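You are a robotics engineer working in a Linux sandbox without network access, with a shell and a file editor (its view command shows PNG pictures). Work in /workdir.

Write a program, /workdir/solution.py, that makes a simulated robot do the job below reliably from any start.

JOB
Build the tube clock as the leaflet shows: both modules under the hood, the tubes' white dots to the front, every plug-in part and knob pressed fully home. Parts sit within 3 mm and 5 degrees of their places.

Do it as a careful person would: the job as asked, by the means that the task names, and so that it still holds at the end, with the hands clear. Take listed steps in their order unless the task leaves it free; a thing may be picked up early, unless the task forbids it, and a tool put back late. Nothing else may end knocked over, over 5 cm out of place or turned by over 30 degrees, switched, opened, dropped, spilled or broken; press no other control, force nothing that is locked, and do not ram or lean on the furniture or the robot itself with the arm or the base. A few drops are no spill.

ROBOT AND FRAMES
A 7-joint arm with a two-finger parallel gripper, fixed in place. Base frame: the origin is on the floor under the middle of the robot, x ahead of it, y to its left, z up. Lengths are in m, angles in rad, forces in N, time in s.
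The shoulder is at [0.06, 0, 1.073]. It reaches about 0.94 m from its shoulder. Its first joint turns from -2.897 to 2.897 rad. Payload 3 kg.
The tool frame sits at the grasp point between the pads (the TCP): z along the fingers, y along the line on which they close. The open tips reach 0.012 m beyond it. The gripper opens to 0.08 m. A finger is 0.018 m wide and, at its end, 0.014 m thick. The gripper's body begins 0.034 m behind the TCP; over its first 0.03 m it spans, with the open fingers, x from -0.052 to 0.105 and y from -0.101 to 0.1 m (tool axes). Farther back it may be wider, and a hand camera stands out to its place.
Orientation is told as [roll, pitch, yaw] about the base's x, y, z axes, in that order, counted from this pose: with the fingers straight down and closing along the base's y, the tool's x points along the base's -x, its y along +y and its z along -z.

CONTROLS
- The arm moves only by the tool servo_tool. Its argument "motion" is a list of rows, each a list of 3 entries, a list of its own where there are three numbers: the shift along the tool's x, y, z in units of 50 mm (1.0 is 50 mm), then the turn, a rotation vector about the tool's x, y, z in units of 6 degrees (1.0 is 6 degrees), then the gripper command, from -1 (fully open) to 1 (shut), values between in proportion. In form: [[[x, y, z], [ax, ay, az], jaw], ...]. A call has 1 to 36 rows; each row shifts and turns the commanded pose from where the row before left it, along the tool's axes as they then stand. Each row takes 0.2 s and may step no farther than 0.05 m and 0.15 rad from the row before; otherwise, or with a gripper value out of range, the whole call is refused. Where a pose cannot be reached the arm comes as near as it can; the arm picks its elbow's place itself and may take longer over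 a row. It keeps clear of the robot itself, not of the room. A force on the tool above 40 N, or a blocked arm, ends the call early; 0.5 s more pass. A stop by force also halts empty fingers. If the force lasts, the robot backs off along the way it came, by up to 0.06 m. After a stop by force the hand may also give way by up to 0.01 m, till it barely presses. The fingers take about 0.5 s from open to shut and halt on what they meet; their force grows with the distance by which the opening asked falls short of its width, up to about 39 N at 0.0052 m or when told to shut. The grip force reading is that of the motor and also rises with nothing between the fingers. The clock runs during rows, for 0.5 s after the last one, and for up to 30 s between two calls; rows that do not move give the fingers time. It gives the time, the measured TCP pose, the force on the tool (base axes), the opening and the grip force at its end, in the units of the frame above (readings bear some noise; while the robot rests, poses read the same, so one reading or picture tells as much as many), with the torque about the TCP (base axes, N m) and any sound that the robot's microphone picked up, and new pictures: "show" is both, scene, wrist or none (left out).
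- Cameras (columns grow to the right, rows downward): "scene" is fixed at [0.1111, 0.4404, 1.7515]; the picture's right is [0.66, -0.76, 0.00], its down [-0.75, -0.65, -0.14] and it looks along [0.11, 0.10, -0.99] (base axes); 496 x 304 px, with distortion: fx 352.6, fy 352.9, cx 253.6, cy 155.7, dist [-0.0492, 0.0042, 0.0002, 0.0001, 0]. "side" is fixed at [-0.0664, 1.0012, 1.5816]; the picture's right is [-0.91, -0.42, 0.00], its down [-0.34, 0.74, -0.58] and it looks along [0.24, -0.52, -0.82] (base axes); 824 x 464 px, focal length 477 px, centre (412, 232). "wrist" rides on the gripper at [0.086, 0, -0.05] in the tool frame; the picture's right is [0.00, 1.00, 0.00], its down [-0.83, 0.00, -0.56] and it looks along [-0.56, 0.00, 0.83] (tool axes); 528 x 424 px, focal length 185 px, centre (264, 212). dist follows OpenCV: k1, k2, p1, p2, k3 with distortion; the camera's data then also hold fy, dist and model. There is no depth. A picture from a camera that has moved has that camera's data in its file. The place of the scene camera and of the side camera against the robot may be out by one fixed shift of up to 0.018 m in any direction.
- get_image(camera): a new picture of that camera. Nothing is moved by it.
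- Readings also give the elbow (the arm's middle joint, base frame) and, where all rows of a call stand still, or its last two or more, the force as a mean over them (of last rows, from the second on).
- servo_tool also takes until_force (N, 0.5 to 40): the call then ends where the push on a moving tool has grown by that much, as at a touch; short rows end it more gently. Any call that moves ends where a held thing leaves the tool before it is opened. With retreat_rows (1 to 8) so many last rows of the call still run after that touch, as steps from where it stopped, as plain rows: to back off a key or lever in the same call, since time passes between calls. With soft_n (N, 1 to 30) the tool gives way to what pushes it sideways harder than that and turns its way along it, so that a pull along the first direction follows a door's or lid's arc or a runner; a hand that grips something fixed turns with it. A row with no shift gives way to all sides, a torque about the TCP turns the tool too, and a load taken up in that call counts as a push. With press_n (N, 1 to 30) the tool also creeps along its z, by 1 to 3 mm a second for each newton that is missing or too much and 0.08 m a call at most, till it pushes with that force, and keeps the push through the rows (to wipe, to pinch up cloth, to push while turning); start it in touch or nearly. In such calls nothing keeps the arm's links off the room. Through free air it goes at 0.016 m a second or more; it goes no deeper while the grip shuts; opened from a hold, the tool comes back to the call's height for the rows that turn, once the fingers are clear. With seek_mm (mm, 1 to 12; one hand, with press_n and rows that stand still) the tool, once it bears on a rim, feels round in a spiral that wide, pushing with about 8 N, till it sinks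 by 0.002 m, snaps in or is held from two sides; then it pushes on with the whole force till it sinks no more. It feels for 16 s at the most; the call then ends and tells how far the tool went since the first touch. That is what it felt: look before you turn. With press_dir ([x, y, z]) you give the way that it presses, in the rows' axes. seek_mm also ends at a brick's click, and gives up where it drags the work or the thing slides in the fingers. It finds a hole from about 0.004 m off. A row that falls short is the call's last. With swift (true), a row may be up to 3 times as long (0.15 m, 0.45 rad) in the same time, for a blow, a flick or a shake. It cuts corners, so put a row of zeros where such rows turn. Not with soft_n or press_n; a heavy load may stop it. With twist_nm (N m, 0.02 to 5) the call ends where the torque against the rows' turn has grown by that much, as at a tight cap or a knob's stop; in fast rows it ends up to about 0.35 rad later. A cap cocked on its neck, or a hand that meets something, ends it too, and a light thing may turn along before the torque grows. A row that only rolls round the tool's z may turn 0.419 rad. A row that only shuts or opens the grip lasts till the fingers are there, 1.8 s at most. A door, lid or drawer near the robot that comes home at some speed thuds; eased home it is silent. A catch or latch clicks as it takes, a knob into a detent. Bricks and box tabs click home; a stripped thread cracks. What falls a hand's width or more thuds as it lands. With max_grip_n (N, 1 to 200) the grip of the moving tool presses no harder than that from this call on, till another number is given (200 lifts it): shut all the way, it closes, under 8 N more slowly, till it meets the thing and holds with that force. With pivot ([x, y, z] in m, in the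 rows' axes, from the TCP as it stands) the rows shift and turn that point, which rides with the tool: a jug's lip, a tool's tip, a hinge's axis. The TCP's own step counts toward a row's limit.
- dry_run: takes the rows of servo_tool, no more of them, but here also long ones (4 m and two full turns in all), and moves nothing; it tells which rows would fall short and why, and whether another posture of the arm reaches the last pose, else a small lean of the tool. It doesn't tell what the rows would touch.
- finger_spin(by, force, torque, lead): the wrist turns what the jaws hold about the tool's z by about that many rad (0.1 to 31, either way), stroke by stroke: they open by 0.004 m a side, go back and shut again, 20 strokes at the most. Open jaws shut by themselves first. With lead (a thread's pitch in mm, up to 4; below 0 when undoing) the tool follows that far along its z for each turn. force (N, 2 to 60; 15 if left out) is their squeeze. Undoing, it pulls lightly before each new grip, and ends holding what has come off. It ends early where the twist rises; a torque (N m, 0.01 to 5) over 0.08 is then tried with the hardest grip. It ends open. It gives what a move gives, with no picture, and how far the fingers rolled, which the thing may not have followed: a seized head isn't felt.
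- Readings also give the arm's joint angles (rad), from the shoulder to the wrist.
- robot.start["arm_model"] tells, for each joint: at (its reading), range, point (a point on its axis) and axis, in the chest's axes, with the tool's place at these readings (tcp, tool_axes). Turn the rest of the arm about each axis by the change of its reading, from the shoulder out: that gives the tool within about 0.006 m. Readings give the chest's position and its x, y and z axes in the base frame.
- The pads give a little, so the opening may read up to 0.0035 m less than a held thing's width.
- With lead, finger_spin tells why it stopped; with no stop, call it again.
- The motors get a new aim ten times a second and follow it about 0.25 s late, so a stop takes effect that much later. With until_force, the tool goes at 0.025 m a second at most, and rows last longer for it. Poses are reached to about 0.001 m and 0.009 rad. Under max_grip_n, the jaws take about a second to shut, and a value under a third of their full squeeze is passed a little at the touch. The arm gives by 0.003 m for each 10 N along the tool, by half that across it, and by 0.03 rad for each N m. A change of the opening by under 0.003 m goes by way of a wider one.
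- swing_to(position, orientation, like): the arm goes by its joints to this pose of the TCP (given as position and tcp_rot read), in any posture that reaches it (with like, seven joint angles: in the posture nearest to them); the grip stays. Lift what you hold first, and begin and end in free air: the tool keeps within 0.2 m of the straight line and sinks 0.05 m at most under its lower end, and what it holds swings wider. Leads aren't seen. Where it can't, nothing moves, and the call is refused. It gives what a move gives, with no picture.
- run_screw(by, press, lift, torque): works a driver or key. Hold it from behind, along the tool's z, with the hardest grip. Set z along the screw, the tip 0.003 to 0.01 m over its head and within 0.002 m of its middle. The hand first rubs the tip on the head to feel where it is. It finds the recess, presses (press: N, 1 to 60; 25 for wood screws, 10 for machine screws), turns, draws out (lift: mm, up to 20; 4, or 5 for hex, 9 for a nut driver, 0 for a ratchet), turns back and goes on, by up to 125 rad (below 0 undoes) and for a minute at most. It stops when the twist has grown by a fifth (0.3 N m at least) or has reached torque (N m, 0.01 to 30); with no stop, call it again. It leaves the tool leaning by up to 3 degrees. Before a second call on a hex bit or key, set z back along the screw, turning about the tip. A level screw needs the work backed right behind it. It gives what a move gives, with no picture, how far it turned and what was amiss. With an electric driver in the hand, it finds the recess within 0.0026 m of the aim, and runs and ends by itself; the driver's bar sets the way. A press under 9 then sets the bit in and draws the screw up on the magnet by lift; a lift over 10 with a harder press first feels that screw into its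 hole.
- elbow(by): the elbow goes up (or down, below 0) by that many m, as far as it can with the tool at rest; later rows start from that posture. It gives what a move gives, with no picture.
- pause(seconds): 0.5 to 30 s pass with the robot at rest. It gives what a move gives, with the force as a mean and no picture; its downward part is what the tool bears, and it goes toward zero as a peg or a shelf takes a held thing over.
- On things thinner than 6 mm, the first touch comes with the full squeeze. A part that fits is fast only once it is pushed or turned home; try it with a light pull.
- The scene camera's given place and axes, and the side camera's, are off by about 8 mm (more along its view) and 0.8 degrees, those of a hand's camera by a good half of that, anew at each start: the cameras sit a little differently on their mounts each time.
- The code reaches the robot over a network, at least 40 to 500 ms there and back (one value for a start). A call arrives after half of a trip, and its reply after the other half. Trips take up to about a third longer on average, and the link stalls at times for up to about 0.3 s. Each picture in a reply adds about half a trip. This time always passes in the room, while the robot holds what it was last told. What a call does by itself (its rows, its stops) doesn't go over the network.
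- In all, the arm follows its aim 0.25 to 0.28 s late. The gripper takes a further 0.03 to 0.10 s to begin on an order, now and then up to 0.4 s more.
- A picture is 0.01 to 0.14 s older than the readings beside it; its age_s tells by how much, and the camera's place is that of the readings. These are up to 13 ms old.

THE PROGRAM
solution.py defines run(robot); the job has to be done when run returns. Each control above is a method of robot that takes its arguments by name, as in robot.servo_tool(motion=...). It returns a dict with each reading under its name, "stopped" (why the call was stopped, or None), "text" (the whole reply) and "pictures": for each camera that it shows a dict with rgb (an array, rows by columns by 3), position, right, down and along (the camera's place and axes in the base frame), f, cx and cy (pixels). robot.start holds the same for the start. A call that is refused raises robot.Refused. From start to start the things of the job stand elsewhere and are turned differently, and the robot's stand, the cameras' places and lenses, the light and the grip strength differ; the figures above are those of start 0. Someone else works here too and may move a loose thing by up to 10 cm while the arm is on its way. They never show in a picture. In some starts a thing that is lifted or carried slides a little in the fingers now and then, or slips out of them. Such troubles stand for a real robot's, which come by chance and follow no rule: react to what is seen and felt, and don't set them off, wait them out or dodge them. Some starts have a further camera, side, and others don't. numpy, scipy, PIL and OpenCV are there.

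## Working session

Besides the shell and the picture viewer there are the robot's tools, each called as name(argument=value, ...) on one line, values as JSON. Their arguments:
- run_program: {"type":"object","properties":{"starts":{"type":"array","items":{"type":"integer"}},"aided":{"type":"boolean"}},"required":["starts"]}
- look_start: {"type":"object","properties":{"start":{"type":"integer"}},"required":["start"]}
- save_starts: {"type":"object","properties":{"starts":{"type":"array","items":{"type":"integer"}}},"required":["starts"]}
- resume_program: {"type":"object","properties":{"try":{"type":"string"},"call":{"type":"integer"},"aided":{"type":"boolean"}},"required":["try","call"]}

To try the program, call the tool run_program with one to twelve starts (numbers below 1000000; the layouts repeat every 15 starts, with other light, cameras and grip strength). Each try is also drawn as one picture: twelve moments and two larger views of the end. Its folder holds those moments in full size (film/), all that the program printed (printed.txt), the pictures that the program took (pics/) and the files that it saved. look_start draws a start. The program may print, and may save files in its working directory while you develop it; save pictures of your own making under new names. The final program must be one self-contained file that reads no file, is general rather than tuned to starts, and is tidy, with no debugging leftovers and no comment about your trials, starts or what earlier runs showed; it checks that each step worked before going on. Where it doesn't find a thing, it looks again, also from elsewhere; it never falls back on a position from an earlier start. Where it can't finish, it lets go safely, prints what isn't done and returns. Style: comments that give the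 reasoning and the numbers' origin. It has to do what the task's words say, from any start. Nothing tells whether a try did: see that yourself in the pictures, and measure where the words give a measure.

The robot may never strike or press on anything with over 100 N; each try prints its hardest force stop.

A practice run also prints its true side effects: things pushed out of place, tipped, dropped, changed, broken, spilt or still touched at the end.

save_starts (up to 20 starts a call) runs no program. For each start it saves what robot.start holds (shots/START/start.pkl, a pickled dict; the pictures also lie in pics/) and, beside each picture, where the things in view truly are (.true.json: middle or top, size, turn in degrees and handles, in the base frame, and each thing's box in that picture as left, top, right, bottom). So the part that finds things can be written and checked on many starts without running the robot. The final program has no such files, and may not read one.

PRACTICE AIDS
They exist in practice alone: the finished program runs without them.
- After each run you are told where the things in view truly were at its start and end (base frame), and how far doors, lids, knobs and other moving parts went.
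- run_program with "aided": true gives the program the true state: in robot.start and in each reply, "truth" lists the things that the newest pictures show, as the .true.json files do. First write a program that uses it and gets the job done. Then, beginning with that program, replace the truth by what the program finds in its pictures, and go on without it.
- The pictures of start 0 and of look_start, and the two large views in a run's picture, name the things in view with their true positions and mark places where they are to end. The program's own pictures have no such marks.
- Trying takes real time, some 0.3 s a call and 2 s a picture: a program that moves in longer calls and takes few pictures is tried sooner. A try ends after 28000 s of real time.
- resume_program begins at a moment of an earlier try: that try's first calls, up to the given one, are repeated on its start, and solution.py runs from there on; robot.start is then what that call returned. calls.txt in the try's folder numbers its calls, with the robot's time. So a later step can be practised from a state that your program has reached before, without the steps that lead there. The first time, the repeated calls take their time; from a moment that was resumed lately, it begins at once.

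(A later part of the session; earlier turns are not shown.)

```bash
cd /workdir; cat src/60_eyes.py
```

```text
# ---------------------------------------------------------------------------
# Looking
# ---------------------------------------------------------------------------

# Pictures that cover the bench twice: the point looked at (mat's frame), the heading (0 is towards
# the back) and the tool's tilt. The unlike headings and tilts also fix the camera's place on the hand.
SURVEY = [((0, -20), 0, -20), ((-260, 0), 0, 0), ((-270, 20), 110, -10), ((-40, 30), 90, 25),
          ((0, 50), 180, 0), ((260, 20), 130, 15), ((270, 0), -20, 0)]
FLAT = np.array([1, 1, 0, 0, 0, 1])  # the freedom of a thing that slides on the mat


class Eyes:
    """Takes pictures with the hand's camera and keeps the bench up to date by them."""

    def __init__(self, pilot, start):
        self.pilot, self.arm, self.bench = pilot, pilot.arm, pilot.bench
        self.mount = inverse(tool_pose(start)) @ camera_pose(start["pictures"]["wrist"])

    def snap(self):
        arm, pilot = self.arm, self.pilot
        arm.move([], rest=1, show="wrist")
        if pilot.held:
            pilot.held.pose = arm.pose @ inverse(pilot.grasp.pose)
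        view = View(arm.reply["pictures"]["wrist"], arm.pose, hand(arm.pose, arm.gap))
        view.pose = arm.pose @ self.mount
        view.balance(self.bench.things)
        return view

    def hidden(self, target, eyes):
        """For each place of the camera, the share of the 30 mm about a point that known things hide."""
        hits = [np.any([np.isfinite(thing.kind.body.cast(apply(inverse(thing.pose), point),
                                                         unit(eyes - point) @ thing.pose[:3, :3])[0])
                        for thing in self.bench.things if thing.kind not in (TABLE, MAT, LEAFLET)], axis=0)
                for point in target + 15 * np.array([(0, 0, 0), ALONG_X, -ALONG_X, ALONG_Y, -ALONG_Y])]
        return np.mean(hits, axis=0)

    def viewpoints(self, target, yaw, tilt, distance, unhidden):
        """Free poses, with their joint angles, from which the camera faces a point; those most as asked first."""
        obstacles, tools, costs = self.pilot.airspace(), [], []
        for swerve, slant, stretch in itertools.product(range(-160, 181, 20), (0, -15, -30, 15, 30), (1, 1.15, 1.3, 1.6)):
            tool = tool_at((0, 0, 0), yaw + swerve, tilt + slant)
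            tools.append(moved(tool, target - apply(tool @ self.mount, UP * distance * stretch)))
            costs.append(abs(swerve) + 1.5 * abs(slant) + 120 * stretch)
        if unhidden:
            costs += 120 * self.hidden(target, (np.array(tools) @ self.mount)[:, :3, 3])
        for tool in np.array(tools)[np.argsort(costs, kind="stable")]:
            if obstacles.gap(self.pilot.movers(tool)) > 13:
                joints = self.pilot.kinematics.posture(tool)
                if joints is not None and self.pilot.gap_at(joints, obstacles) > 12:
                    yield tool, joints

    def look(self, target, yaw, tilt=0, distance=150, unhidden=False):
        viewpoints = itertools.islice(self.viewpoints(target, yaw, tilt, distance, unhidden), 0, 30, 5)
        if not any(self.pilot.reach(*viewpoint) for viewpoint in viewpoints):
            raise Setback("there is no place to look from")
        return self.snap()

    def sweep(self, swerve=0):
        """The survey's pictures; a swerve takes them from other sides."""
        mat = self.bench.mat.pose
        return [self.look(apply(mat, (*point, 0)), heading(mat[:3, 1]) + yaw + swerve, tilt, 310)
                for point, yaw, tilt in SURVEY]

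    def evidences(self, thing, views, reach=0, sort=Evidence):
        """What the pictures show about a thing's place, and so much farther, that the others do not explain."""
        others = self.bench.without(thing, *(self.bench.fitted if thing is self.bench.base else ()))
        return [sort(view.about(thing.middle, thing.kind.body.radius + reach), others) for view in views]

    def nudge(self, thing, views, spread, axes=np.eye(3), reaches=(3, 2, 2)):
        """Fit a thing's edges to the pictures by shifts and turns about its middle. Gives the share found."""
        start, frame = thing.pose, pose(axes, thing.middle)
        subjects = [thing] + (list(self.bench.fitted) if thing is self.bench.base else [])

        def place(numbers):
            thing.pose = frame @ twist(numbers) @ inverse(frame) @ start
            if thing is self.bench.base:
                self.bench.put_base(thing.pose)

        numbers, share = adjust(views, subjects, self.bench.things, place, np.maximum(spread, 1e-3), reaches)
        place(numbers)
        return share

    def slide(self, kind, evidences, xs, ys, yaw, height=0):
        """The best pose for a large thing that lies flat, within bounds in the mat's frame, and its quality."""
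        scorer, count = Scorer(kind, evidences, 400), 1500
        places = np.c_[RANDOM.uniform(*xs, count), RANDOM.uniform(*ys, count), np.full(count, height)]
        guesses = self.bench.mat.pose @ poses_at(yaws(RANDOM.uniform(-yaw, yaw, count)), places=places)
        best = scorer.climb(guesses, FLAT * [15, 15, 0, 0, 0, 6], rounds=10, keep=16, budget=128)
        return best, scorer.quality(best)

    def find_base(self, views):
        """Find the base anywhere near the mat's middle; a hood that is fitted counts as a piece of it."""
        bench = self.bench
        hoods = [thing for thing in bench.loose if thing.kind is HOOD]
        kind = COVERED if any(thing.kind is HOOD for thing in bench.fitted) else BASE
        evidences = [Evidence(view, [bench.table, bench.mat, bench.holders, bench.leaflet, *hoods]) for view in views]
        place, quality = self.slide(kind, evidences, (-150, 150), (-100, 170), 40)
        stayed = Scorer(kind, evidences, 400).quality(bench.base.pose)
        note("base", quality, stayed, untwist(inverse(bench.base.pose) @ place))
        if quality < 0.1 and stayed < 0.1:
            raise Setback("the base is not in sight")
        # Colours place it to a few mm only, so the known place is kept if it does about as well.
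        if stayed < quality - 0.05:
            bench.put_base(place)

    def find_hood(self, views):
        """Find the hood on the mat, on the base or, however it leans, on other things."""
        bench = self.bench
        evidences = [Evidence(view, bench.things) for view in views]
        scorer, lift_out = Scorer(HOOD, evidences, 400), functools.partial(bench.lift_out, HOOD)
        # Its ends look alike; a turn of under 90 degrees keeps the side in front that was there.
        flat = [self.slide(HOOD, evidences, (-330, 330), (-200, 200), 85, height)[0] for height in (0, 0, 35)]
        guesses = np.repeat(flat + [raised(bench.base.pose, 22)], 5, axis=0)
        hood = Thing(HOOD, scorer.climb(guesses, [6, 6, 6, 8, 3, 2], keep=20, budget=200, mend=lift_out))
        note("hood", scorer.quality(hood.pose), hood)
        if scorer.quality(hood.pose) < 0.3:
            raise Setback("the hood is not in sight")
        bench.loose.append(hood)
        share = self.nudge(hood, views, [5, 5, 5, 10, 2, 2], reaches=(5, 5, 3, 2))
        note("hood", share, hood)
        return hood

    def find_large_things(self, views):
        """See afresh where the hood and the base are."""
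        bench = self.bench
        # The hood comes first, as it may hide much of the base.
        hood = self.find_hood(views) if bench.lacking(HOOD) else None
        self.find_base(views)
        share = self.nudge(bench.base, views, FLAT * [5, 5, 0, 0, 0, 2], reaches=(5, 3, 2, 2))
        note("base", share, bench.base)
        if hood:
            bench.add(hood)

    def stand_up(self, thing, within):
        """A thing that seems to lean by only a little stands on its flat end. True if this one does."""
        upright = lean(thing.pose) < within
        if upright:
            thing.pose = poses_at(yaws([heading(thing.pose[:3, 0])]), thing.kind.body.middle, thing.middle)[0]
        return upright

    def calibrate(self, views):
        """Find the mat, base and hood closely, and with them the camera's true place on the hand."""
        bench = self.bench
        mat, mount = bench.mat.pose, self.mount

        def place_mat(numbers):
            bench.put_mat(mat @ twist([*numbers[:3], 0, 0, numbers[3]]))

        place_mat(adjust(views, [bench.mat], [bench.table, bench.mat], place_mat, [40, 40, 30, 3], (28, 16, 8, 5))[0])
        for view in views:
            view.balance([bench.table, bench.mat])
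        evidences = [Evidence(view, [bench.table, bench.mat, bench.holders]) for view in views]
        leaflet, quality = self.slide(LEAFLET, evidences, (-300, 300), (245, 450), 30, -10)
        if quality > 0.2:
            bench.leaflet.pose = leaflet
        self.find_base(views)
        hood, quality = self.slide(HOOD, evidences, (-150, 150), (-150, 120), 60)
        if quality < 0.2:
            raise Setback("the hood is not in sight")
        bench.loose = [Thing(HOOD, hood)]
        mat = bench.mat.pose
        base, hood = inverse(mat) @ bench.base.pose, inverse(mat) @ hood

        def place(numbers):
            place_mat(numbers)
            bench.put_base(bench.mat.pose @ base @ twist([*numbers[4:6], 0, 0, 0, numbers[6]]))
            bench.loose[0].pose = bench.mat.pose @ hood @ twist([*numbers[7:9], 0, 0, 0, numbers[9]])
            self.mount = mount @ twist(numbers[10:])
            for view in views:
                view.pose = view.tool @ self.mount

        numbers, share = adjust(views, [bench.mat, bench.holders, bench.base, bench.loose[0]], bench.things, place,
                                [5, 5, 8, 1] + [5, 5, 2] * 2 + [5] * 3 + [1] * 3, (8, 5, 3, 2, 2))
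        place(numbers)
        note("calibrated", share, untwist(inverse(mount) @ self.mount))
        if share < 0.5:
            raise Setback("the pictures do not agree")
        self.nudge(bench.leaflet, views, FLAT * [8, 8, 0, 0, 0, 3], reaches=(8, 5, 3))
        note("leaflet", bench.leaflet)

    def spot(self, views):
        """Find the parts that the bench lacks among what the pictures show and nothing known explains."""
        bench = self.bench
        evidences = [Evidence(view, bench.things) for view in views]
        # A grid over the table as far as a part could have been moved or have rolled.
        points = apply(bench.mat.pose, np.mgrid[-500:501:4, -240:290:4, -2:80:7].reshape(3, -1).T)
        points = points[LEAFLET.body.distance(apply(inverse(bench.leaflet.pose), points)) > 10]
        located = [e.locate((e.projection @ np.c_[points, np.ones(len(points))].T).astype(np.float32)) for e in evidences]
        witnesses = sum(seen.astype(np.float32) for _, seen in located)
        for kind in KIT:
            tried, misses = np.zeros(len(points), bool), 0
            while bench.lacking(kind) and misses < 3 and kind is not HOOD:
                votes = sum(cv2.blur(evidence.favour(kind.mark), (3, 3)).ravel()[index] * seen
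                            for evidence, (index, seen) in zip(evidences, located)) / (witnesses + 1)
                mark = points[np.where(tried, -1, votes).argmax()]
                tried |= np.linalg.norm(points - mark, axis=1) < 25
                note("seed", kind.name, apply(inverse(bench.mat.pose), mark), votes.max())
                # From afar the tubes and the lamp are the same dark colour.
                thing = self.inspect(mark, [kind] + [LAMP] * (kind is TUBE and bench.lacking(LAMP)))
                if thing:
                    for evidence in evidences:
                        evidence.explain(thing)
                else:
                    misses += 1

    def inspect(self, point, kinds):
        """Look closely at a point from three sides. A part of these kinds that is there joins the bench."""
        bench = self.bench
        views = [self.look(point, heading(bench.mat.pose[:3, 1]) + side, -10, unhidden=True) for side in (0, 100, -130)]
        evidences = [Evidence(view.about(point, 70), bench.things) for view in views]
        for kind in kinds:
            thing = self.recognise(kind, point, evidences)
            if thing:
                bench.loose.append(thing)
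                share = self.nudge(thing, views, [2, 2, 2, 6, 6, 6])
                note("found", share, thing)
                if share > 0.45:
                    self.orient(thing, views)
                    bench.add(thing)
                    note("  fine", thing, thing.oriented)
                    return thing
                bench.forget(thing)
        return None

    def recognise(self, kind, point, evidences):
        """The part that best explains the pictures with any of its solids at a point, or None."""
        scorer, count = Scorer(kind, evidences), 6000
        search = functools.partial(scorer.climb, spread=[3, 3, 3, 14, 14, 20], rounds=18,
                                   mend=functools.partial(self.bench.lift_out, kind))
        anchors = RANDOM.choice([solid.middle for solid in kind.looks.solids], count)
        best = search(poses_at(resting(kind, count), anchors, point + RANDOM.normal(0, 6, (count, 3))))
        if kind is LAMP:
            # All that shows well of a lamp is its foot; once that is found, the glass is swung about it.
            foot = (0, 0, 13)
            best = search(np.concatenate([[best], poses_at(resting(kind, count), np.array(foot), apply(best, foot))]))
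        note("quality", scorer.quality(best))
        return Thing(kind, best) if scorer.quality(best) > 0.2 else None

    def orient(self, thing, views):
        """Settle what the outline leaves open: which end of a knob is up, and where a tube's dot is."""
        kind = thing.kind
        if kind is KNOB:
            self.find_detail(thing, BORE, np.array([np.eye(4), shift(0, 0, 16) @ turn("x", 180)]), views)
        upright = self.stand_up(thing, 8 if kind is KNOB else 4)
        if upright:
            self.nudge(thing, views, [2, 2, 2, 0, 0, 4])
        thing.oriented = kind is not TUBE
        if kind is TUBE:
            spins = poses_at(yaws(np.arange(0, 360, 2)))
            self.find_detail(thing, DOT, spins, views)
            # The dot's edges tell the turn to half a degree, but only when seen from straight ahead.
            for _ in range(3 * upright):
                facing = heading(thing.pose[:3, 1])
                views = views + [self.look(apply(thing.pose, (0, 0, 25)), facing, -20)]
                if self.find_detail(thing, DOT, spins, views) and (views[-1].eye - thing.middle) @ thing.pose[:3, 1] < -60:
                    thing.oriented = True
                    self.nudge(thing, views[-1:], [0.3, 0.3, 0.3, 0, 0, 4])
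                    break

    def find_detail(self, thing, detail, changes, views):
        """Of poses that look alike but for a small detail, take the best. True if the detail shows."""
        poses = thing.pose @ changes
        merit, sight = Scorer(detail, self.evidences(thing, views, sort=Likeness), 8000).rate(poses)
        note("  detail", merit.max(), merit.min(), sight[merit.argmax()])
        thing.pose = poses[merit.argmax()]
        return merit.max() > 0.5

    def missing(self, views):
        """The parts whose places the pictures show, and show to be empty."""
        gone = []
        for thing in self.bench.loose + list(self.bench.fitted):
            near = [view for view in views if view.contains(view.project(thing.middle), 10)
                    and np.linalg.norm(view.eye - thing.middle) < 420]
            if near and thing is not self.pilot.held:
                merit, sight = Scorer(thing.kind, self.evidences(thing, near)).rate(thing.pose[None])
                if merit[0] < 0: note("  watch", merit[0] / (sight[0] + 50), sight[0], thing)
                if merit[0] < -0.25 * (sight[0] + 50):
                    gone.append(thing)
        return gone

    def confirm(self, thing, view):
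        """Whether a picture shows a thing within 3 mm of its believed place, which it then corrects."""
        before = thing.pose
        share = self.nudge(thing, [view], FLAT * [2, 2, 0, 0, 0, 1])
        note("confirm", thing.kind.name, share, untwist(inverse(before) @ thing.pose))
        # Sheen on a module's board can hide most of its edges; its colours then have to vouch for it.
        shows = share > 0.4 or (thing.kind in HOLDER_OF
                                and Scorer(thing.kind, self.evidences(thing, [view])).quality(thing.pose) > 0.2)
        return shows and apart(before, thing.pose)[0] < 3

    def check_grasp(self, view):
        """Correct the grasp by a picture of the part in the hand. Gives how far it has slid and swung, or None.

        One picture tells distance poorly, but the pads leave only two freedoms: to slide down
        between them and to swing about the line on which they close.
        """
        pilot, thing, expected = self.pilot, self.pilot.held, self.pilot.held.pose
        across = view.tool[:3, 1]
        ahead = unit(np.cross(across, -UP))
        frame = pose(np.c_[ahead, across, np.cross(ahead, across)], apply(expected, pilot.grasp.contact.mean(axis=0)))

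        def slipped(numbers):
            return frame @ turn("y", numbers[4]) @ twist(numbers * (np.arange(6) != 4)) @ inverse(frame) @ expected

        def refined(start):
            def place(numbers):
                thing.pose = slipped(start + numbers)

            spread = [0.5 if thing.kind is HOOD else 0.05, 0.2, 1.5, 0.3, 2, 0.3]
            numbers, share = adjust([view], [thing], self.bench.things, place, spread, (3, 2, 2))
            return share, start + numbers

        share, slip = refined(np.zeros(6))
        if share < 0.65:
            # Edges lead to the truth from 2 mm away; a wide swing is found by the colours first.
            slips = np.array([(0, 0, slide, 0, swing, 0) for slide in range(-2, 32) for swing in range(-120, 121, 4)])
            scorer = Scorer(thing.kind, self.evidences(thing, [view], 45))
            starts = [slips[scorer.rate(np.array([slipped(slip) for slip in slips]))[0].argmax()]]
            starts += [np.array([0, 0, slide, 0, 0, 0]) for slide in (-3, *range(3, 22, 3))]
            share, slip = max([(share + 0.1, slip)] + [refined(start) for start in starts], key=lambda fit: fit[0])
        note("in hand", share, slip)
        if share < 0.42:
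            return None
        # A slip of under 2 mm and 5 degrees is as likely the picture's error as real, so half of it is taken.
        thing.pose = slipped(slip / 2 if abs(slip[2]) < 2 and abs(slip[4]) < 5 else slip)
        pilot.grasp = Grasp(thing.kind, inverse(thing.pose) @ view.tool, pilot.grasp.width)
        return abs(slip[2]), abs(slip[4])
```

```bash
cd /workdir; cat src/70_plans.py
```

```text
# ---------------------------------------------------------------------------
# Planning: how to hold a part so that it can be both picked up and put in its place
# ---------------------------------------------------------------------------

MARGIN = 1.5  # the least gap to things that the hand passes; their places are known to about 0.7 mm
SLACKS = (8, 4)  # how far each finger opens beyond the part: the more the better


class Grasp:
    """A way to hold a part. pose is the tool's in the part's frame; tilt counts from along its axis."""

    rough = False

    def __init__(self, kind, place, width, cost=0):
        self.kind, self.pose, self.width, self.tilt = kind, place, width, lean(place @ DOWN)
        self.cost = cost + self.tilt / 8

    def contact(self):
        """The part's points that the pads press on, or else the point between them."""
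        x, y, z = apply(inverse(self.pose), self.kind.grain).T
        # The pads are 18 mm wide, about 24 mm long, and each gives by over 1.2 mm.
        pressed = (np.abs(x) < 9) & (np.abs(z) < 12) & (np.abs(y) > self.width / 2 - 1.2)
        both = (y[pressed] > 0).any() and (y[pressed] < 0).any()
        return self.kind.grain[pressed] if both else self.pose[None, :3, 3]

    def depth(self):
        """How far the part would have to slide along the fingers to leave them."""
        return 12 - apply(inverse(self.pose), self.contact)[:, 2].min()

    def wobble(self):
        """How easily a push on its peg swings the part: that lever over the length that the pads hold."""
        length = np.linalg.norm(np.ptp(self.contact @ self.pose[:3, [0, 2]], axis=0))
        return max(self.contact[:, 2].mean(), 20) / max(length, 0.1)

    def is_sound(self):
        """Whether the pads have a hold, and nothing else of the shut hand would touch the part even 1 mm deeper."""
        shut = hand(self.pose @ shift(0, 0, 1), self.width + 1.5)
        return self.wobble < 4.5 and self.depth > 3.5 and alone(self.kind).gap(shut) > 0.4


class RoughGrasp(Grasp):
    """A pinch across corners. The part turns between the pads, so this only does to get it out of a tight spot."""

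    rough, is_sound, wobble = True, True, 0


@functools.cache
def alone(kind):
    return Obstacles([Thing(kind, np.eye(4))])


@functools.cache
def grasps(kind):
    """At each pinch: either way round, at any tilt, and with the pads drawn back by up to 14 mm."""
    found = []
    for (middle, closing, width, cost), side in itertools.product(kind.pinches, (1, -1)):
        y, z = side * np.array(closing), ALONG_X if closing[2] else -UP
        for tilt, back in itertools.product(range(-165, 181, 15), range(0, 15, 2)):
            place = pose(np.c_[np.cross(y, z), y, z], middle) @ turn("y", tilt) @ shift(0, 0, -back)
            found.append(Grasp(kind, place, width, cost + back / 4))
    return found


def rough_grasps(thing):
    """Pinches from above and from any side, with the fingertips 3 or 6 mm over what the part lies on."""
    points, found = apply(thing.pose, thing.kind.grain), []
    for yaw, tilt, height in itertools.product(range(0, 360, 15), (0, 15, 30), (3, 6)):
        tool = tool_at(thing.middle, yaw, tilt)
        tool = raised(tool, points[:, 2].min() + height - lowest(tool, 20))
        x, y, z = apply(inverse(tool), points).T
        between = y[(np.abs(x) < 9) & (np.abs(z) < 12)]
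        if len(between):
            tool = tool @ shift(0, (between.min() + between.max()) / 2, 0)
            # The narrowest pinch is the one most square to the part.
            found.append(RoughGrasp(thing.kind, inverse(thing.pose) @ tool, np.ptp(between), np.ptp(between)))
    return found


class Visit:
    """The hand's way down to a tool pose and up again: open on one way, with the part on the other."""

    def __init__(self, tool, opening, over, joints, movers, blockers, cost):
        self.tool, self.opening, self.over, self.joints = tool, opening, over, joints
        self.movers, self.blockers, self.cost = movers, blockers, cost


def short_of(tool):
    """Where the open hand begins its last, straight way along the fingers."""
    return tool @ shift(0, 0, -20)


def lowest(tools, gap):
    """The height of the hand's lowest corner, for one tool pose or many."""
    corners = np.vstack([apply(piece.pose, piece.kind.body.points) for piece in hand(np.eye(4), gap)])
    return (tools[..., 2, :3] @ corners.T).min(axis=-1) + tools[..., 2, 3]


class Plan:
    """A part's way: to a seat on the base, into a holder or onto the free mat."""

    def __init__(self, thing, grasp, fetch, goal, bring, cost):
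        self.thing, self.grasp, self.fetch, self.goal, self.bring = thing, grasp, fetch, goal, bring
        visits = [visit for visit in (fetch, bring) if visit]
        self.blockers = [(other, visit) for visit in visits for other in visit.blockers]
        self.cost = cost + grasp.cost + grasp.wobble + max(0, 8 - grasp.depth) + sum(visit.cost for visit in visits)


class Planner:
    """Plans for one part.

    Things that are named as movable may be in its way, at a cost. It is not put where it
    would be in the way of a visit that is waiting.
    """

    def __init__(self, pilot, thing, movable=(), waiting=None):
        self.pilot, self.bench, self.thing = pilot, pilot.bench, thing
        self.reserved = Obstacles(waiting.movers if waiting else [])
        others = self.bench.without(thing, *movable)
        self.obstacles, self.airspace = Obstacles(others), Obstacles(others + [self.bench.headroom])
        self.standing = Obstacles([other for other in self.bench.without(thing) if not other.kind.broad])
        self.loose = Obstacles([other for other in others if other in self.bench.loose])
        self.movable = {other: Obstacles([other]) for other in movable if other is not thing}
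        self.floor = self.bench.mat.pose[2, 3]

    def visit(self, place, grasp, neighbours, load_margin):
        """The hand's way to the part at this pose, or None if it is blocked or out of reach."""
        kind, tool = self.thing.kind, place @ grasp.pose
        for slack in SLACKS:
            opening = min(grasp.width + 2 * slack, 80)
            if self.obstacles.gap(hand(tool, opening)) > MARGIN:
                break
        else:
            return None
        load = [Thing(kind, raised(place, height)) for height in (4, 15, 30, 50)]
        if neighbours.gap(load) < load_margin:
            return None
        for height in range(50, 200, 15):
            over = raised(tool, height)
            if self.airspace.gap(hand(over, opening) + [Thing(kind, raised(place, height))]) > 18:
                break
        else:
            return None
        way = [blend(over, short_of(tool), share) for share in (0.4, 0.7, 1)] + [tool]
        passing_by = [piece for step in way for piece in hand(step, opening)]
        itself = [Thing(piece.kind, inverse(place) @ piece.pose) for piece in passing_by]
        # However a part has come to sit in the hand, the fingers can leave it.
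        if self.obstacles.gap(passing_by) < MARGIN or (not self.pilot.held and alone(kind).gap(itself) < 0.4):
            return None
        kinematics = self.pilot.kinematics
        joints = kinematics.posture(over)
        down = None if joints is None else kinematics.follow(joints, way)
        if down is None or self.obstacles.arm_gap(kinematics.forward(down[-1])[1]) < 5:
            return None
        blockers = [other for other, near in self.movable.items()
                    if near.gap(passing_by) < MARGIN or near.gap(load) < load_margin]
        # Room about the fingers is worth a little, not to repeat what has failed more, and to leave
        # other parts alone most: above all the lamp, which topples easily, and the large hood.
        cost = (max(0, 8 - self.standing.gap(hand(tool, opening))) / 2 + 2 * self.pilot.tries_at(tool)
                + sum(30 if other.kind in (LAMP, HOOD) else 15 for other in blockers))
        return Visit(tool, opening, over, joints, passing_by + load, blockers, cost)

    def holds(self, choice, wanted):
        """The wanted grasps by which the part can be picked up, the best first, each with its visit."""
        if self.pilot.held:
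            if wanted(self.pilot.grasp):
                yield self.pilot.grasp, None
            return
        place = self.thing.pose
        tools = place @ np.array([grasp.pose for grasp in choice]).reshape(-1, 4, 4)
        slant = np.degrees(np.arccos(np.clip(-tools[:, 2, 2], -1, 1)))
        order = np.argsort([grasp.cost for grasp in choice] + slant / 20, kind="stable")
        # The table is 10 mm under the mat's top.
        for i in order[((slant < 80) & (lowest(tools, 20) > self.floor - 10))[order]]:
            visit = wanted(choice[i]) and choice[i].is_sound and self.visit(place, choice[i], self.loose, -MARGIN)
            if visit:
                yield choice[i], visit

    def best(self, choice, wanted, goals, neighbours, load_margin, tries):
        """The best of the first few plans; goals(grasp) gives poses for the part, each with a cost."""
        found, visits = [], {}
        for grasp, fetch in itertools.islice(self.holds(choice, wanted), tries):
            for goal, cost in goals(grasp):
                # A round part gives the same pose of the tool in many ways.
                key = (np.round((goal @ grasp.pose)[:3] * [20, 20, 20, 1]) + 0.0).tobytes(), grasp.width
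                if key not in visits:
                    visits[key] = self.visit(goal, grasp, neighbours, load_margin)
                if visits[key]:
                    found.append(Plan(self.thing, grasp, fetch, goal, visits[key], cost))
                    break
            if len(found) >= (60 if self.movable else 20):
                break
        return min(found, key=lambda plan: plan.cost, default=None)

    def plug_into(self, places):
        """A plan to one of these places."""
        kind = self.thing.kind
        turns = range(0, 360, kind.fold or 15)

        def firm(grasp):
            """The arm presses well only within about 30 degrees of the fingers' line."""
            return grasp.tilt < 33 and grasp.wobble < 2.6

        def goals(grasp):
            options = [(place @ turn("z", angle), rank) for rank, place in enumerate(places) for angle in turns]
            # A lamp's peg is all but hidden, so the wrist must be free to feel for its turn at the socket.
            weight = 10 if kind is LAMP else 1
            return sorted(((goal, 3 * rank + weight * self.wrist_strain(goal @ grasp.pose)) for goal, rank in options),
                          key=lambda option: option[1])

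        return self.best(grasps(kind), firm, goals, self.loose, 3, 400) if self.thing.oriented else None

    def wrist_strain(self, tool):
        """0 with the last joint in the middle of its range, 2 near its ends."""
        return abs(self.pilot.kinematics.wrist_turn(tool)) / 90

    def spots(self):
        """Free places in the mat's frame, the best first: far from other things and within easy reach."""
        grid = np.mgrid[-320:321:40, -110:111:37, 8:9].reshape(3, -1).T
        points = apply(self.bench.mat.pose, grid)
        tall = self.standing.points[self.standing.points[:, 2] > self.floor + 35]
        room, headroom = (KDTree(cloud[:, :2]).query(points[:, :2])[0] for cloud in (self.standing.points, tall))
        reach = np.linalg.norm((points - self.pilot.kinematics.points[0])[:, :2], axis=1)
        # The fingers want 60 mm about them, the palm and the camera 115 mm; the arm is at ease at 470 to 650 mm.
        cost = (np.maximum(60 - room, 0) / 5 + np.maximum(115 - headroom, 0) / 8
                + np.maximum(np.abs(reach - 560) - 90, 0) / 15)
        cost += 5 * (np.linalg.norm((points - self.thing.middle)[:, :2], axis=1) < 50)  # its present place was no good
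        return [(grid[i], cost[i]) for i in np.argsort(cost) if room[i] > 35]

    def set_down(self, choice, least, most):
        """A plan to put the part on the free mat, so that it leans by an angle within these bounds."""
        kind, mat = self.thing.kind, self.bench.mat.pose
        tilted = np.array([tool_at((0, 0, 0), 0, tilt) for tilt in range(-30, 76, 5)])

        @functools.cache
        def stances(grasp):
            """Poses over the origin, each with a cost, at which the part touches the mat and the hand does not."""
            places = np.concatenate([[np.eye(4)], tilted @ inverse(grasp.pose)])
            leans = np.degrees(np.arccos(np.clip(places[:, 2, 2], -1, 1)))
            found = []
            for place in places[(leans >= least) & (leans <= most) & ((places @ grasp.pose)[:, 2, 2] < -0.1)]:
                place = moved(place, -apply(place, kind.body.middle))
                place = raised(place, -apply(place, kind.hull.points)[:, 2].min())
                # A squat part that is to tip over anyway may be let go a few mm over the mat.
                hover = max(MARGIN + 0.5 - lowest(place @ grasp.pose, grasp.width + 2 * SLACKS[0]), 0)
                if hover <= (6 if kind.tips and most > 1 else 0):
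                    found.append((raised(place, hover), lean(place) / 5 + hover))
            return sorted(found, key=lambda stance: stance[1])[:2]

        def goals(grasp):
            for (place, awkward), (point, cost) in itertools.product(stances(grasp), self.spots):
                options = [shift(*point[:2], 0) @ turn("z", yaw) @ place for yaw in range(0, 360, 30)]
                # All of it comes to rest on the mat, and the hood keeps its front to the front.
                options = [mat @ option for option in options if (kind is not HOOD or option[0, 0] > 0.8)
                           and (np.abs(apply(option, kind.hull.points)[:, :2]) < (350, 145)).all()]
                # With the wrist a quarter turn from its middle, a lying part can next be taken either way round.
                strain = int(lean(place) > 80)
                for goal in sorted(options, key=lambda option: abs(self.wrist_strain(option @ grasp.pose) - strain)):
                    if self.reserved.gap([Thing(kind, goal)]) > 4:
                        yield goal, cost + awkward

        return self.best(choice, stances, goals, self.standing, 8, 60)

    def put_right(self):
        """A plan that leaves the part easier to take, or at least elsewhere."""
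        thing, kind = self.thing, self.thing.kind
        # A module tips over on its peg; its holder keeps it upright.
        holder = self.bench.mat.pose @ HOLDER_OF[kind] if kind in HOLDER_OF else None
        plan = self.plug_into([holder]) if holder is not None and apart(holder, thing.pose)[0] > 3 else None
        if plan and (plan.fetch or self.pilot.tries_at(plan.bring.tool) < 2):
            return plan, True
        # A squat part is turned upright by stages; a slender one may only stand or lie.
        stages = [(0, tip) for tip in sorted(kind.tips) if tip < lean(thing.pose)]
        for leans in [(0, 0.1), *stages, (85, 100) if kind in (TUBE, LAMP) else (0, 180)]:
            plan = self.set_down(grasps(kind), *leans)
            if plan:
                return plan, False
        return self.set_down(rough_grasps(thing), lean(thing.pose) - 5, lean(thing.pose) + 5), False
```

```bash
cd /workdir; cat src/80_hands.py src/90_job.py; cat dev/inject.py
```

```text
# ---------------------------------------------------------------------------
# Handling
# ---------------------------------------------------------------------------


class Hands:
    """Carries out plans, and checks each step by sight and feel."""

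    def __init__(self, eyes):
        self.eyes, self.pilot, self.arm, self.bench = eyes, eyes.pilot, eyes.arm, eyes.bench

    def descend(self, *path):
        """Go down at a creep; anything that is in the way stops the hand at 6 N."""
        if not self.arm.move(path, step=10, until_force=6):
            self.check_hold()
            raise Setback(f"the hand met something: {self.arm.reply['stopped']}")

    def check_hold(self):
        """The fingers close on nothing when a part has slipped out."""
        pilot = self.pilot
        if pilot.held and self.arm.gap < 2:
            self.bench.forget(pilot.held)
            name, pilot.held = pilot.held.kind.name, None
            raise Setback(f"the {name} is not in the hand")

    def pick(self, plan):
        arm, pilot, thing, visit = self.arm, self.pilot, plan.thing, plan.fetch
        arm.grip(visit.opening)
        pilot.travel(visit)
        view, seen = self.eyes.snap(), thing.pose
        thing.doubted = True
        if not self.eyes.confirm(thing, view) or self.eyes.missing([view]):
            raise Setback("something has been moved")
        # In the hand the hood will hide the base, so this is the last look at that.
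        if thing.kind is HOOD and not self.eyes.confirm(self.bench.base, view):
            raise Setback("the base has been moved")
        # The close look from several sides is better than this one picture, unless the part has been nudged.
        if apart(seen, thing.pose)[0] < 1:
            thing.pose = seen
        tool = thing.pose @ plan.grasp.pose
        self.descend(short_of(tool), tool)
        arm.settle(tool)
        grasp = inverse(thing.pose) @ arm.pose
        arm.grip(0)
        note("gripped", arm.gap, plan.grasp.width, arm.force, untwist(inverse(tool) @ arm.pose))
        # The pads give by up to 3.5 mm.
        if not (arm.gap > 2 if plan.grasp.rough else -4.5 < arm.gap - plan.grasp.width < 2):
            arm.grip(visit.opening)
            raise Setback(f"the fingers missed the {thing.kind.name}")
        # Shutting has drawn the part to the middle between the pads.
        grasp = grasp @ shift(0, (inverse(grasp) @ plan.grasp.pose)[1, 3], 0)
        pilot.held, pilot.grasp = thing, Grasp(thing.kind, grasp, plan.grasp.width)
        lifted = arm.move([raised(arm.aim, 14)], step=3) and arm.move([raised(tool, visit.over[2, 3] - visit.tool[2, 3])])
        self.check_hold()
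        if not lifted:
            raise Setback(f"the {thing.kind.name} does not come up: {arm.reply['stopped']}")

    def look_at_load(self, blind=False):
        """See how the part sits in the hand, and give the picture. A plan stands a small slip only."""
        view, name = self.eyes.snap(), self.pilot.held.kind.name
        note("carried", self.pilot.held, self.arm.gap)
        self.check_hold()
        slip = self.eyes.check_grasp(view)
        note("      -> ", self.pilot.held, self.pilot.grasp.wobble)
        if slip and (slip[0] > 4 or slip[1] > 6):
            raise Slip(f"the {name} has slid by {slip[0]:.0f} mm and swung by {slip[1]:.0f} degrees")
        if not (slip or blind):
            raise Setback(f"the {name} does not show in the hand as it should")
        return view

    def carry(self, plan):
        """Bring the part over its goal."""
        if plan.fetch:
            self.pick(plan)
        self.pilot.travel(plan.bring)

    def let_go(self, plan):
        arm, pilot = self.arm, self.pilot
        arm.unload()
        pilot.held.pose, pilot.held = arm.pose @ inverse(pilot.grasp.pose), None
        arm.grip(plan.bring.opening)
        arm.move([short_of(arm.aim), raised(arm.aim, plan.bring.over[2, 3] - plan.bring.tool[2, 3])], step=10)

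    def touch(self, tool):
        """Go down towards a pose till the part bears on something."""
        self.arm.move([tool], step=3, until_force=3)
        self.check_hold()

    def look_again(self, thing):
        """See how a part that has been let go has come to rest."""
        self.bench.forget(thing)
        if thing.kind is HOOD:
            self.eyes.find_large_things(self.eyes.sweep())
        elif not self.eyes.inspect(apply(thing.pose, (0, 0, 12)), [thing.kind]):
            raise Setback(f"the {thing.kind.name} is not where it was put")

    def set_down(self, plan):
        """Put a part on a free spot of the mat. That works by touch even if its pose in the hand is unknown."""
        self.carry(plan)
        if not plan.grasp.rough:
            self.look_at_load(blind=True)
        tool = plan.goal @ self.pilot.grasp.pose
        if self.arm.move([raised(tool, 8)], step=10, until_force=3):
            self.arm.settle(raised(tool, 8))
            # The hand itself stays off the mat.
            self.touch(raised(tool, -min(lowest(tool, self.arm.gap) - self.bench.mat.pose[2, 3], 25)))
        self.check_hold()
        note("set down", untwist(inverse(tool) @ self.arm.pose), self.arm.force)
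        self.let_go(plan)
        self.look_again(plan.thing)

    def abandon(self):
        """With no way to a free spot, lower the part where it is till it bears on something, and let go."""
        arm, pilot = self.arm, self.pilot
        arm.move([raised(arm.aim, self.bench.mat.pose[2, 3] - arm.aim[2, 3])], step=5, until_force=3)
        pilot.held.pose, pilot.held = arm.pose @ inverse(pilot.grasp.pose), None
        arm.grip(min(pilot.grasp.width + 12, 80))

    def offset(self, goal):
        """How far the held part is to the side of a goal, and how high over it."""
        off = (self.arm.pose @ inverse(self.pilot.grasp.pose) - goal)[:3, 3]
        return np.linalg.norm(off[:2]), off[2]

    def enter(self, goal):
        """Work a part into the mouth of its socket with a light push, which cannot jam it. True if it is in."""
        arm, kind = self.arm, self.pilot.held.kind

        def sinks(**options):
            """A part that rests on the rim or in the chamfer has gone in by less than 2.8 mm."""
            arm.press(10, **options)
            self.check_hold()
            aside, height = self.offset(goal)
            note("   pressed", aside, height, arm.force, arm.reply["torque"], arm.heard.split())
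            return "snap" in arm.heard or (aside < 5 and height < kind.stroke - 2.8)

        for count, angle in enumerate(WIGGLES[kind]):
            if count:
                arm.move([raised(arm.aim, goal[2, 3] + kind.stroke + 5 - (arm.aim @ inverse(self.pilot.grasp.pose))[2, 3])], step=5)
                self.look_at_load()
            mouth = raised(goal @ turn("z", angle) @ self.pilot.grasp.pose, kind.stroke + 3)
            if count:
                arm.move([mouth], step=5)
            else:
                self.descend(mouth)
            arm.settle(mouth)
            self.touch(raised(mouth, -kind.stroke - 5))
            note("  touch", angle, *self.offset(goal))
            # A lamp is more likely turned wrongly than off the hole, so it first goes through all its turns.
            if sinks(soft_n=2) or ((kind is not LAMP or count >= 12) and sinks(seek_mm=4)):
                return True
        return False

    def swivel(self, degrees):
        """The aim turned about the held part's axis."""
        return swivelled(self.arm.aim, (self.arm.pose @ inverse(self.pilot.grasp.pose))[:3, 3], degrees)

    def snap_home(self, goal):
        """Press a part home; that takes 10 to 14 N. A peg that binds is turned a little each way. True at a snap."""
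        arm = self.arm
        for force, angle in ((18, 0), (20, 3), (20, -6), (26, 3)):
            arm.press(force, [self.swivel(angle)], soft_n=2)
            aside, height = self.offset(goal)
            note("   home", force, aside, height, arm.force, arm.reply["torque"], arm.heard.split())
            if "snap" in arm.heard or aside > 5 or height < -3:
                break
        return "snap" in arm.heard

    def centre_lamp(self):
        """The lamp's peg has 6 degrees of play each way: feel for both ends and leave it in the middle."""
        arm, ends = self.arm, []
        arm.unload()
        for way in (1, -1):
            # The socket resists with 0.05 N m at 12 degrees; the pads hold about twice that.
            arm.move([self.swivel(32 * way)], spin=0.9, twist_nm=0.05)
            ends.append(arm.pose)
        note("  play", apart(*ends)[1])
        # Friction in the socket leaves the lamp a degree behind the pads.
        arm.move([self.swivel(min(apart(*ends)[1] / 2, 14.5) + 1)], spin=2)
        arm.press(15, soft_n=2)

    def plug(self, plan, seat=None):
        """Put a part into a seat on the base and press it home, or without a seat into its holder."""
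        arm, bench, thing, kind = self.arm, self.bench, plan.thing, plan.thing.kind
        base, goal = bench.base.pose, plan.goal
        self.carry(plan)
        view = self.look_at_load(blind=seat is None)
        if seat is not None and kind is not HOOD and not self.eyes.confirm(bench.base, view):
            raise Setback("the base has been moved")
        if seat is not None:
            goal = bench.base.pose @ inverse(base) @ goal
        arm.heard = ""
        if not self.enter(goal):
            raise Setback(f"the {kind.name} does not go in")
        snapped = seat is not None and kind is not HOOD and self.snap_home(goal)
        if snapped and kind is LAMP:
            self.centre_lamp()
        if not snapped:
            arm.unload()
            self.look_at_load()
        # A part that may have snapped unheard is not pulled at: it is let go and looked at.
        self.let_go(plan)
        thing.doubted = False
        if snapped:
            bench.fit(thing, seat)
        if not self.sits(thing, goal) or (seat is not None and not snapped and kind is not HOOD):
            if snapped:
                raise Setback(f"the {kind.name} does not show in its place")
            self.look_again(thing)
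        elif seat is not None:
            bench.fit(thing, seat)

    def sits(self, thing, goal):
        """Whether a picture shows a part that has just been let go at its goal, and level."""
        thing.pose = goal
        share = self.eyes.nudge(thing, [self.eyes.snap()], [1.5, 1.5, 0.3, 0.3, 1, 1])
        off = np.abs(apply(thing.pose, thing.kind.hull.points) - apply(goal, thing.kind.hull.points)).max()
        note("sits", share, off, thing)
        return share > 0.3 and off < 3


# Turns (degrees) at which a part is offered to its socket. Each step is under twice the peg's play.
WIGGLES = {BLUE: (0, 5, -5), PURPLE: (0, 5, -5), HOOD: (0, 0.5, -0.5), TUBE: (0, 4, -4, 8, -8), KNOB: (0, 0),
           LAMP: (0, 15, -15, 30, -30, 45, -45, 60, 75, 90, -60, -75, *range(-82, 90, 15))}

# ---------------------------------------------------------------------------
# The job
# ---------------------------------------------------------------------------


class Job:
    def __init__(self, robot):
        self.robot, self.arm = robot, Arm(robot)
        self.bench = self.pilot = self.eyes = self.hands = None
        self.views = [View(picture) for picture in robot.start["pictures"].values()]
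        self.surveys = 0

    def get_bearings(self):
        """Find the mat in the pictures so far, and by it all the large things."""
        arm = self.arm
        mat, quality = find_mat(self.views, arm.kinematics.points[0])
        note("mat", quality)
        if quality < 0.28:
            self.look_round()
            raise Setback("the mat is not in sight")
        bench = Bench(mat)
        eyes = Eyes(Pilot(arm, bench), self.robot.start)
        views = eyes.sweep(20 * self.surveys)
        self.surveys += 1
        self.views = views[:4]
        eyes.calibrate(views)
        self.bench, self.pilot, self.eyes, self.hands = bench, eyes.pilot, eyes, Hands(eyes)
        eyes.spot(views)

    def look_round(self):
        """More pictures while nothing is known: from a little higher up, with the hand turned."""
        arm = self.arm
        tool = tool_at((*arm.pose[:2, 3], max(arm.pose[2, 3], 1150)), heading(arm.pose[:3, 1]) - 90 + 70)
        for goal in (raised(arm.pose, tool[2, 3] - arm.pose[2, 3]), tool):
            joints = arm.kinematics.posture(goal)
            if joints is not None:
                arm.swing(goal, joints)
        arm.move([], rest=1, show="both")
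        self.views = self.views[-3:] + [View(picture) for picture in arm.reply["pictures"].values()]

    def take_stock(self):
        """After a setback: see afresh where everything is, from other sides than before."""
        arm, bench, eyes, pilot = self.arm, self.bench, self.eyes, self.pilot
        arm.move([], rest=3)
        arm.unload()
        if pilot.held and arm.gap < 2:
            bench.forget(pilot.held)
            pilot.held = None
        pilot.rise()
        if not pilot.held:
            arm.grip(80)
        self.surveys += 1
        views = eyes.sweep((0, 25, -25)[self.surveys % 3])
        base = bench.base.pose
        # Once a part is plugged in through it, the hood cannot leave the base.
        pinned = any(thing.kind in (LAMP, TUBE) for thing in bench.fitted)
        for thing in bench.things:
            if thing is not pilot.held and (thing.doubted or (thing.kind is HOOD and not pinned)):
                bench.forget(thing)
        eyes.find_large_things(views)
        for thing in eyes.missing(views):
            bench.forget(thing)
        eyes.spot(views)
        # Unless the base's move explains the setback, a fresh grasp is the best cure.
        if pilot.held and apart(base, bench.base.pose)[0] < 3:
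            self.put_right(pilot.held)

    def open_steps(self):
        return self.bench.open_steps() if self.bench else STEPS

    def put_right(self, thing, waiting=None):
        """Set a part down so that it is easier to take. False if it cannot be moved."""
        plan, into_holder = Planner(self.pilot, thing, waiting=waiting).put_right()
        note("put right", thing, plan, into_holder)
        if plan:
            (self.hands.plug if into_holder else self.hands.set_down)(plan)
        return plan is not None

    def clear_way(self, plan):
        """Move a loose part that is in the way of a plan. False if there is none that can be moved."""
        return bool(plan) and not self.pilot.held and any(self.put_right(*blocker) for blocker in plan.blockers)

    def advance(self, kind, seats):
        """Fit one part of this kind, or move something so that it can be fitted."""
        bench, held, shoulder = self.bench, self.pilot.held, self.arm.kinematics.points[0]
        if held and held.kind is not kind and self.put_right(held):
            return None
        # Far parts need a tilted hand, for which there is most room while the base is empty.
        parts = sorted((thing for thing in bench.loose if thing.kind is kind and held in (None, thing)),
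                       key=lambda thing: -np.linalg.norm(thing.middle - shoulder))
        places = [bench.base.pose @ seat for seat in seats]
        for thing in parts:
            plan = Planner(self.pilot, thing).plug_into(places)
            note("plug", thing, plan)
            if plan:
                return self.hands.plug(plan, seats[np.argmin([apart(place, plan.goal)[0] for place in places])])
        for thing in parts:
            unhindered = Planner(self.pilot, thing, bench.loose)
            plan = unhindered.plug_into(places)
            # It is better to move one small neighbour than to take this part twice.
            easy = plan and len(plan.blockers) == 1 and plan.blockers[0][0].kind not in (LAMP, HOOD)
            if ((easy and self.clear_way(plan)) or self.put_right(thing) or self.clear_way(plan)
                    or self.clear_way(unhindered.put_right()[0])):
                return None
        for thing in parts:
            thing.doubted = True
        raise Setback(f"there is no way to take a {kind.name}" if parts else f"a {kind.name} is not in sight")

    def review(self):
        """A last look at the clock from the front, which also takes the hand well clear of it."""
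        base, eyes = self.bench.base, self.eyes
        views = [eyes.look(apply(base.pose, (x, 0, 70)), heading(base.pose[:3, 1]), -10, 230) for x in (-70, 70)]
        if eyes.missing(views) or not all(eyes.confirm(base, view) for view in views):
            raise Setback("the clock does not look as it should")

    def work(self):
        """Go through the steps; give up on one that 24 moves have not finished. True if all is done."""
        in_doubt, moves, most_fitted = False, 0, 0
        while moves < 24:
            try:
                moves += 1
                if not self.bench:
                    self.get_bearings()
                elif in_doubt:
                    self.take_stock()
                in_doubt = False
                if not self.open_steps():
                    self.review()
                    return True
                self.advance(*self.open_steps()[0])
            except (Setback, self.robot.Refused) as setback:
                print(f"Setback: {setback}.")
                in_doubt = not isinstance(setback, Slip)
            if self.bench and len(self.bench.fitted) > most_fitted:
                moves, most_fitted, self.pilot.tried = 0, len(self.bench.fitted), []
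        return False

    def give_up(self):
        """Put down what is in the hand, take the hand clear and tell what is left."""
        pilot = self.pilot
        if pilot:
            with contextlib.suppress(Setback):
                if pilot.held:
                    pilot.rise()
                    self.put_right(pilot.held)
            if pilot.held:
                self.hands.abandon()
            pilot.rise()
        left = [f"{len(seats)} x {kind.name}" for kind, seats in self.open_steps()]
        print(f"Not done: {', '.join(left) or 'the last check'}.")


def run(robot):
    job = Job(robot)
    if job.work():
        print("The clock is built.")
    else:
        job.give_up()

# ---- development only: let parts fall, to practise the recovery ----
_carry = Hands.carry
DROPS = {}
def carry(self, plan):
    arm = self.arm
    rng = CTX.setdefault('rng', np.random.default_rng(int(abs(arm.robot.start['pictures']['scene']['position'][0])*1e6)))
    kind = plan.thing.kind
    if plan.fetch and DROPS.get(kind, 0) < (2 if kind in (TUBE, KNOB) else 1) and (plan.goal[2, 3] - self.bench.mat.pose[2, 3] > 20):
        DROPS[kind] = DROPS.get(kind, 0) + 1
        self.pick(plan)
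        share = rng.choice([0, rng.random(), rng.random()])
        if share:
            tool = blend(arm.aim, plan.bring.over, share); tool[2, 3] = max(arm.aim[2, 3], plan.bring.over[2, 3])
            joints = self.pilot.kinematics.posture(tool)
            if joints is not None: self.pilot.reach(tool, joints)
        note('INJECT drop', kind.name, share)
        arm.grip(plan.grasp.width + 6); arm.grip(0)
        self.check_hold()
        self.pilot.travel(plan.bring)
    else:
        _carry(self, plan)
Hands.carry = carry
```

```bash
cd /workdir; wc -l /tmp/mc_a.txt /tmp/mc_b.txt; tail -n 25 /tmp/mc_a.txt | cut -c1-200; grep -vc ' ok' /tmp/mc_a.txt /tmp/mc_b.txt; for s in 120 125 133 134; do echo == $s; ls runs/026_start$s; sort runs/026_start$s/printed.txt | cut -c1-120 | uniq -c | sort -rn | head -8; done
```

```text
  60 /tmp/mc_a.txt
  60 /tmp/mc_b.txt
 120 total
235 ok   holder B P H C N N N n:85 n:0 N K K 33s
236 ok   B holder P H C N N Rn:90 n:0 N n:0 N K K 103s
237 ok   Rb:25 B holder P H C N N N n:85 n:0 N K K 44s
238 ok   holder B holder P H C N N N n:0 N K K 68s
239 FAIL B holder P H STUCK ake a colon lamp <colon (-342.5 199.3 -10) t0.0 y-141.1> 472s (204 530) <blue (256.3 -71.1 0) t0.0 y-138.7 <purple (-225 -63.4 1.5) t30.0 y68.2 <knob (274.5 -51.2 0.1) t0.0
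240 ok   B P H C N N N n:85 n:0 N K K 54s
241 ok   B P H C N N N N K K 37s
242 ok   B P H C N N N n:90 n:0 N K K 33s
243 ok   B P H C N N N n:90 n:90 n:0 N K K 65s
244 ok   B holder P H C N N n:0 N n:85 n:0 N K K 62s
245 ok   holder B p:0 p:0 p:0 p:0 P H C N N n:85 n:0 N n:90 n:0 N K K 145s
246 ok   B P H C N n:90 n:0 N n:0 N n:90 n:0 N K K 51s
247 ok   B holder P H C N N N n:85 n:0 N K K 72s
248 ok   B holder P H C N N N N K K 70s
249 ok   holder B holder P H C N N N N K K 57s
250 ok   B P H C N N N N K K 25s
251 ok   b:0 b:0 holder B P H C N N N n:0 N K K 89s
252 ok   B P H C N N N n:0 N K K 80s
253 ok   B P H C N N N n:85 n:0 N K K 26s
254 ok   B P H C N N N N K K 87s
255 ok   B P H C N N N N K K 33s
256 ok   B P H C N N N N K K 30s
257 ok   B P H C N N n:85 n:0 N n:0 N K K 101s
258 ok   B holder P H C N N N N K K 92s
259 FAIL B P H STUCK ake a colon lamp <colon (-406.3 145.6 -10) t0.0 y121.5> 439s (284 598) <knob (-308.6 -41.8 0.1) t0.0 y-133.0 <T (236.5 91.2 0) t0.0 y-65.0 <T (318.2 53.3 0) t0.0 y114.2 <colon (-4
/tmp/mc_a.txt:4
/tmp/mc_b.txt:10
== 120
calls.txt
film.png
notes.txt
printed.txt
solution.py
      3 Setback: the hood has slid by 24 mm and swung by 1 degrees.
      3 Setback: the hood does not show in the hand as it should.
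      2 Setback: the hood has slid by 28 mm and swung by 1 degrees.
      2 Setback: the hood has slid by 25 mm and swung by 1 degrees.
      1 Setback: the purple module is not in the hand.
      1 Setback: the hood is not in the hand.
      1 Setback: the hood has slid by 26 mm and swung by 1 degrees.
      1 Setback: the hood has slid by 25 mm and swung by 2 degrees.
== 125
calls.txt
film.png
notes.txt
printed.txt
solution.py
     24 Setback: there is no way to take a number tube.
     15 Setback: the hand met something: stopped in row 10: the force on the tool changed by as much as was asked; the commanded
      2 Setback: the number tube is not in the hand.
      1 Setback: the purple module is not in the hand.
      1 Setback: the hood is not in the hand.
      1 Setback: the colon lamp is not in the hand.
      1 Setback: the blue module is not in the hand.
      1 Not done: 2 x number tube, 2 x knob.
== 133
calls.txt
film.png
notes.txt
printed.txt
solution.py
      3 Setback: the hood does not show in the hand as it should.
      1 Setback: the purple module is not in the hand.
      1 Setback: the hood is not in the hand.
      1 Setback: the hood has slid by 5 mm and swung by 2 degrees.
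      1 Setback: the hood has slid by 25 mm and swung by 2 degrees.
      1 Setback: the hood has slid by 25 mm and swung by 1 degrees.
      1 Setback: the hood has slid by 24 mm and swung by 2 degrees.
      1 Setback: the hood has slid by 24 mm and swung by 1 degrees.
== 134
calls.txt
film.png
notes.txt
printed.txt
solution.py
      3 Setback: there is no way to take a colon lamp.
      1 Setback: the purple module is not in the hand.
      1 Setback: the hood is not in the hand.
      1 Setback: the colon lamp is not in the hand.
      1 Setback: the blue module is not in the hand.
```

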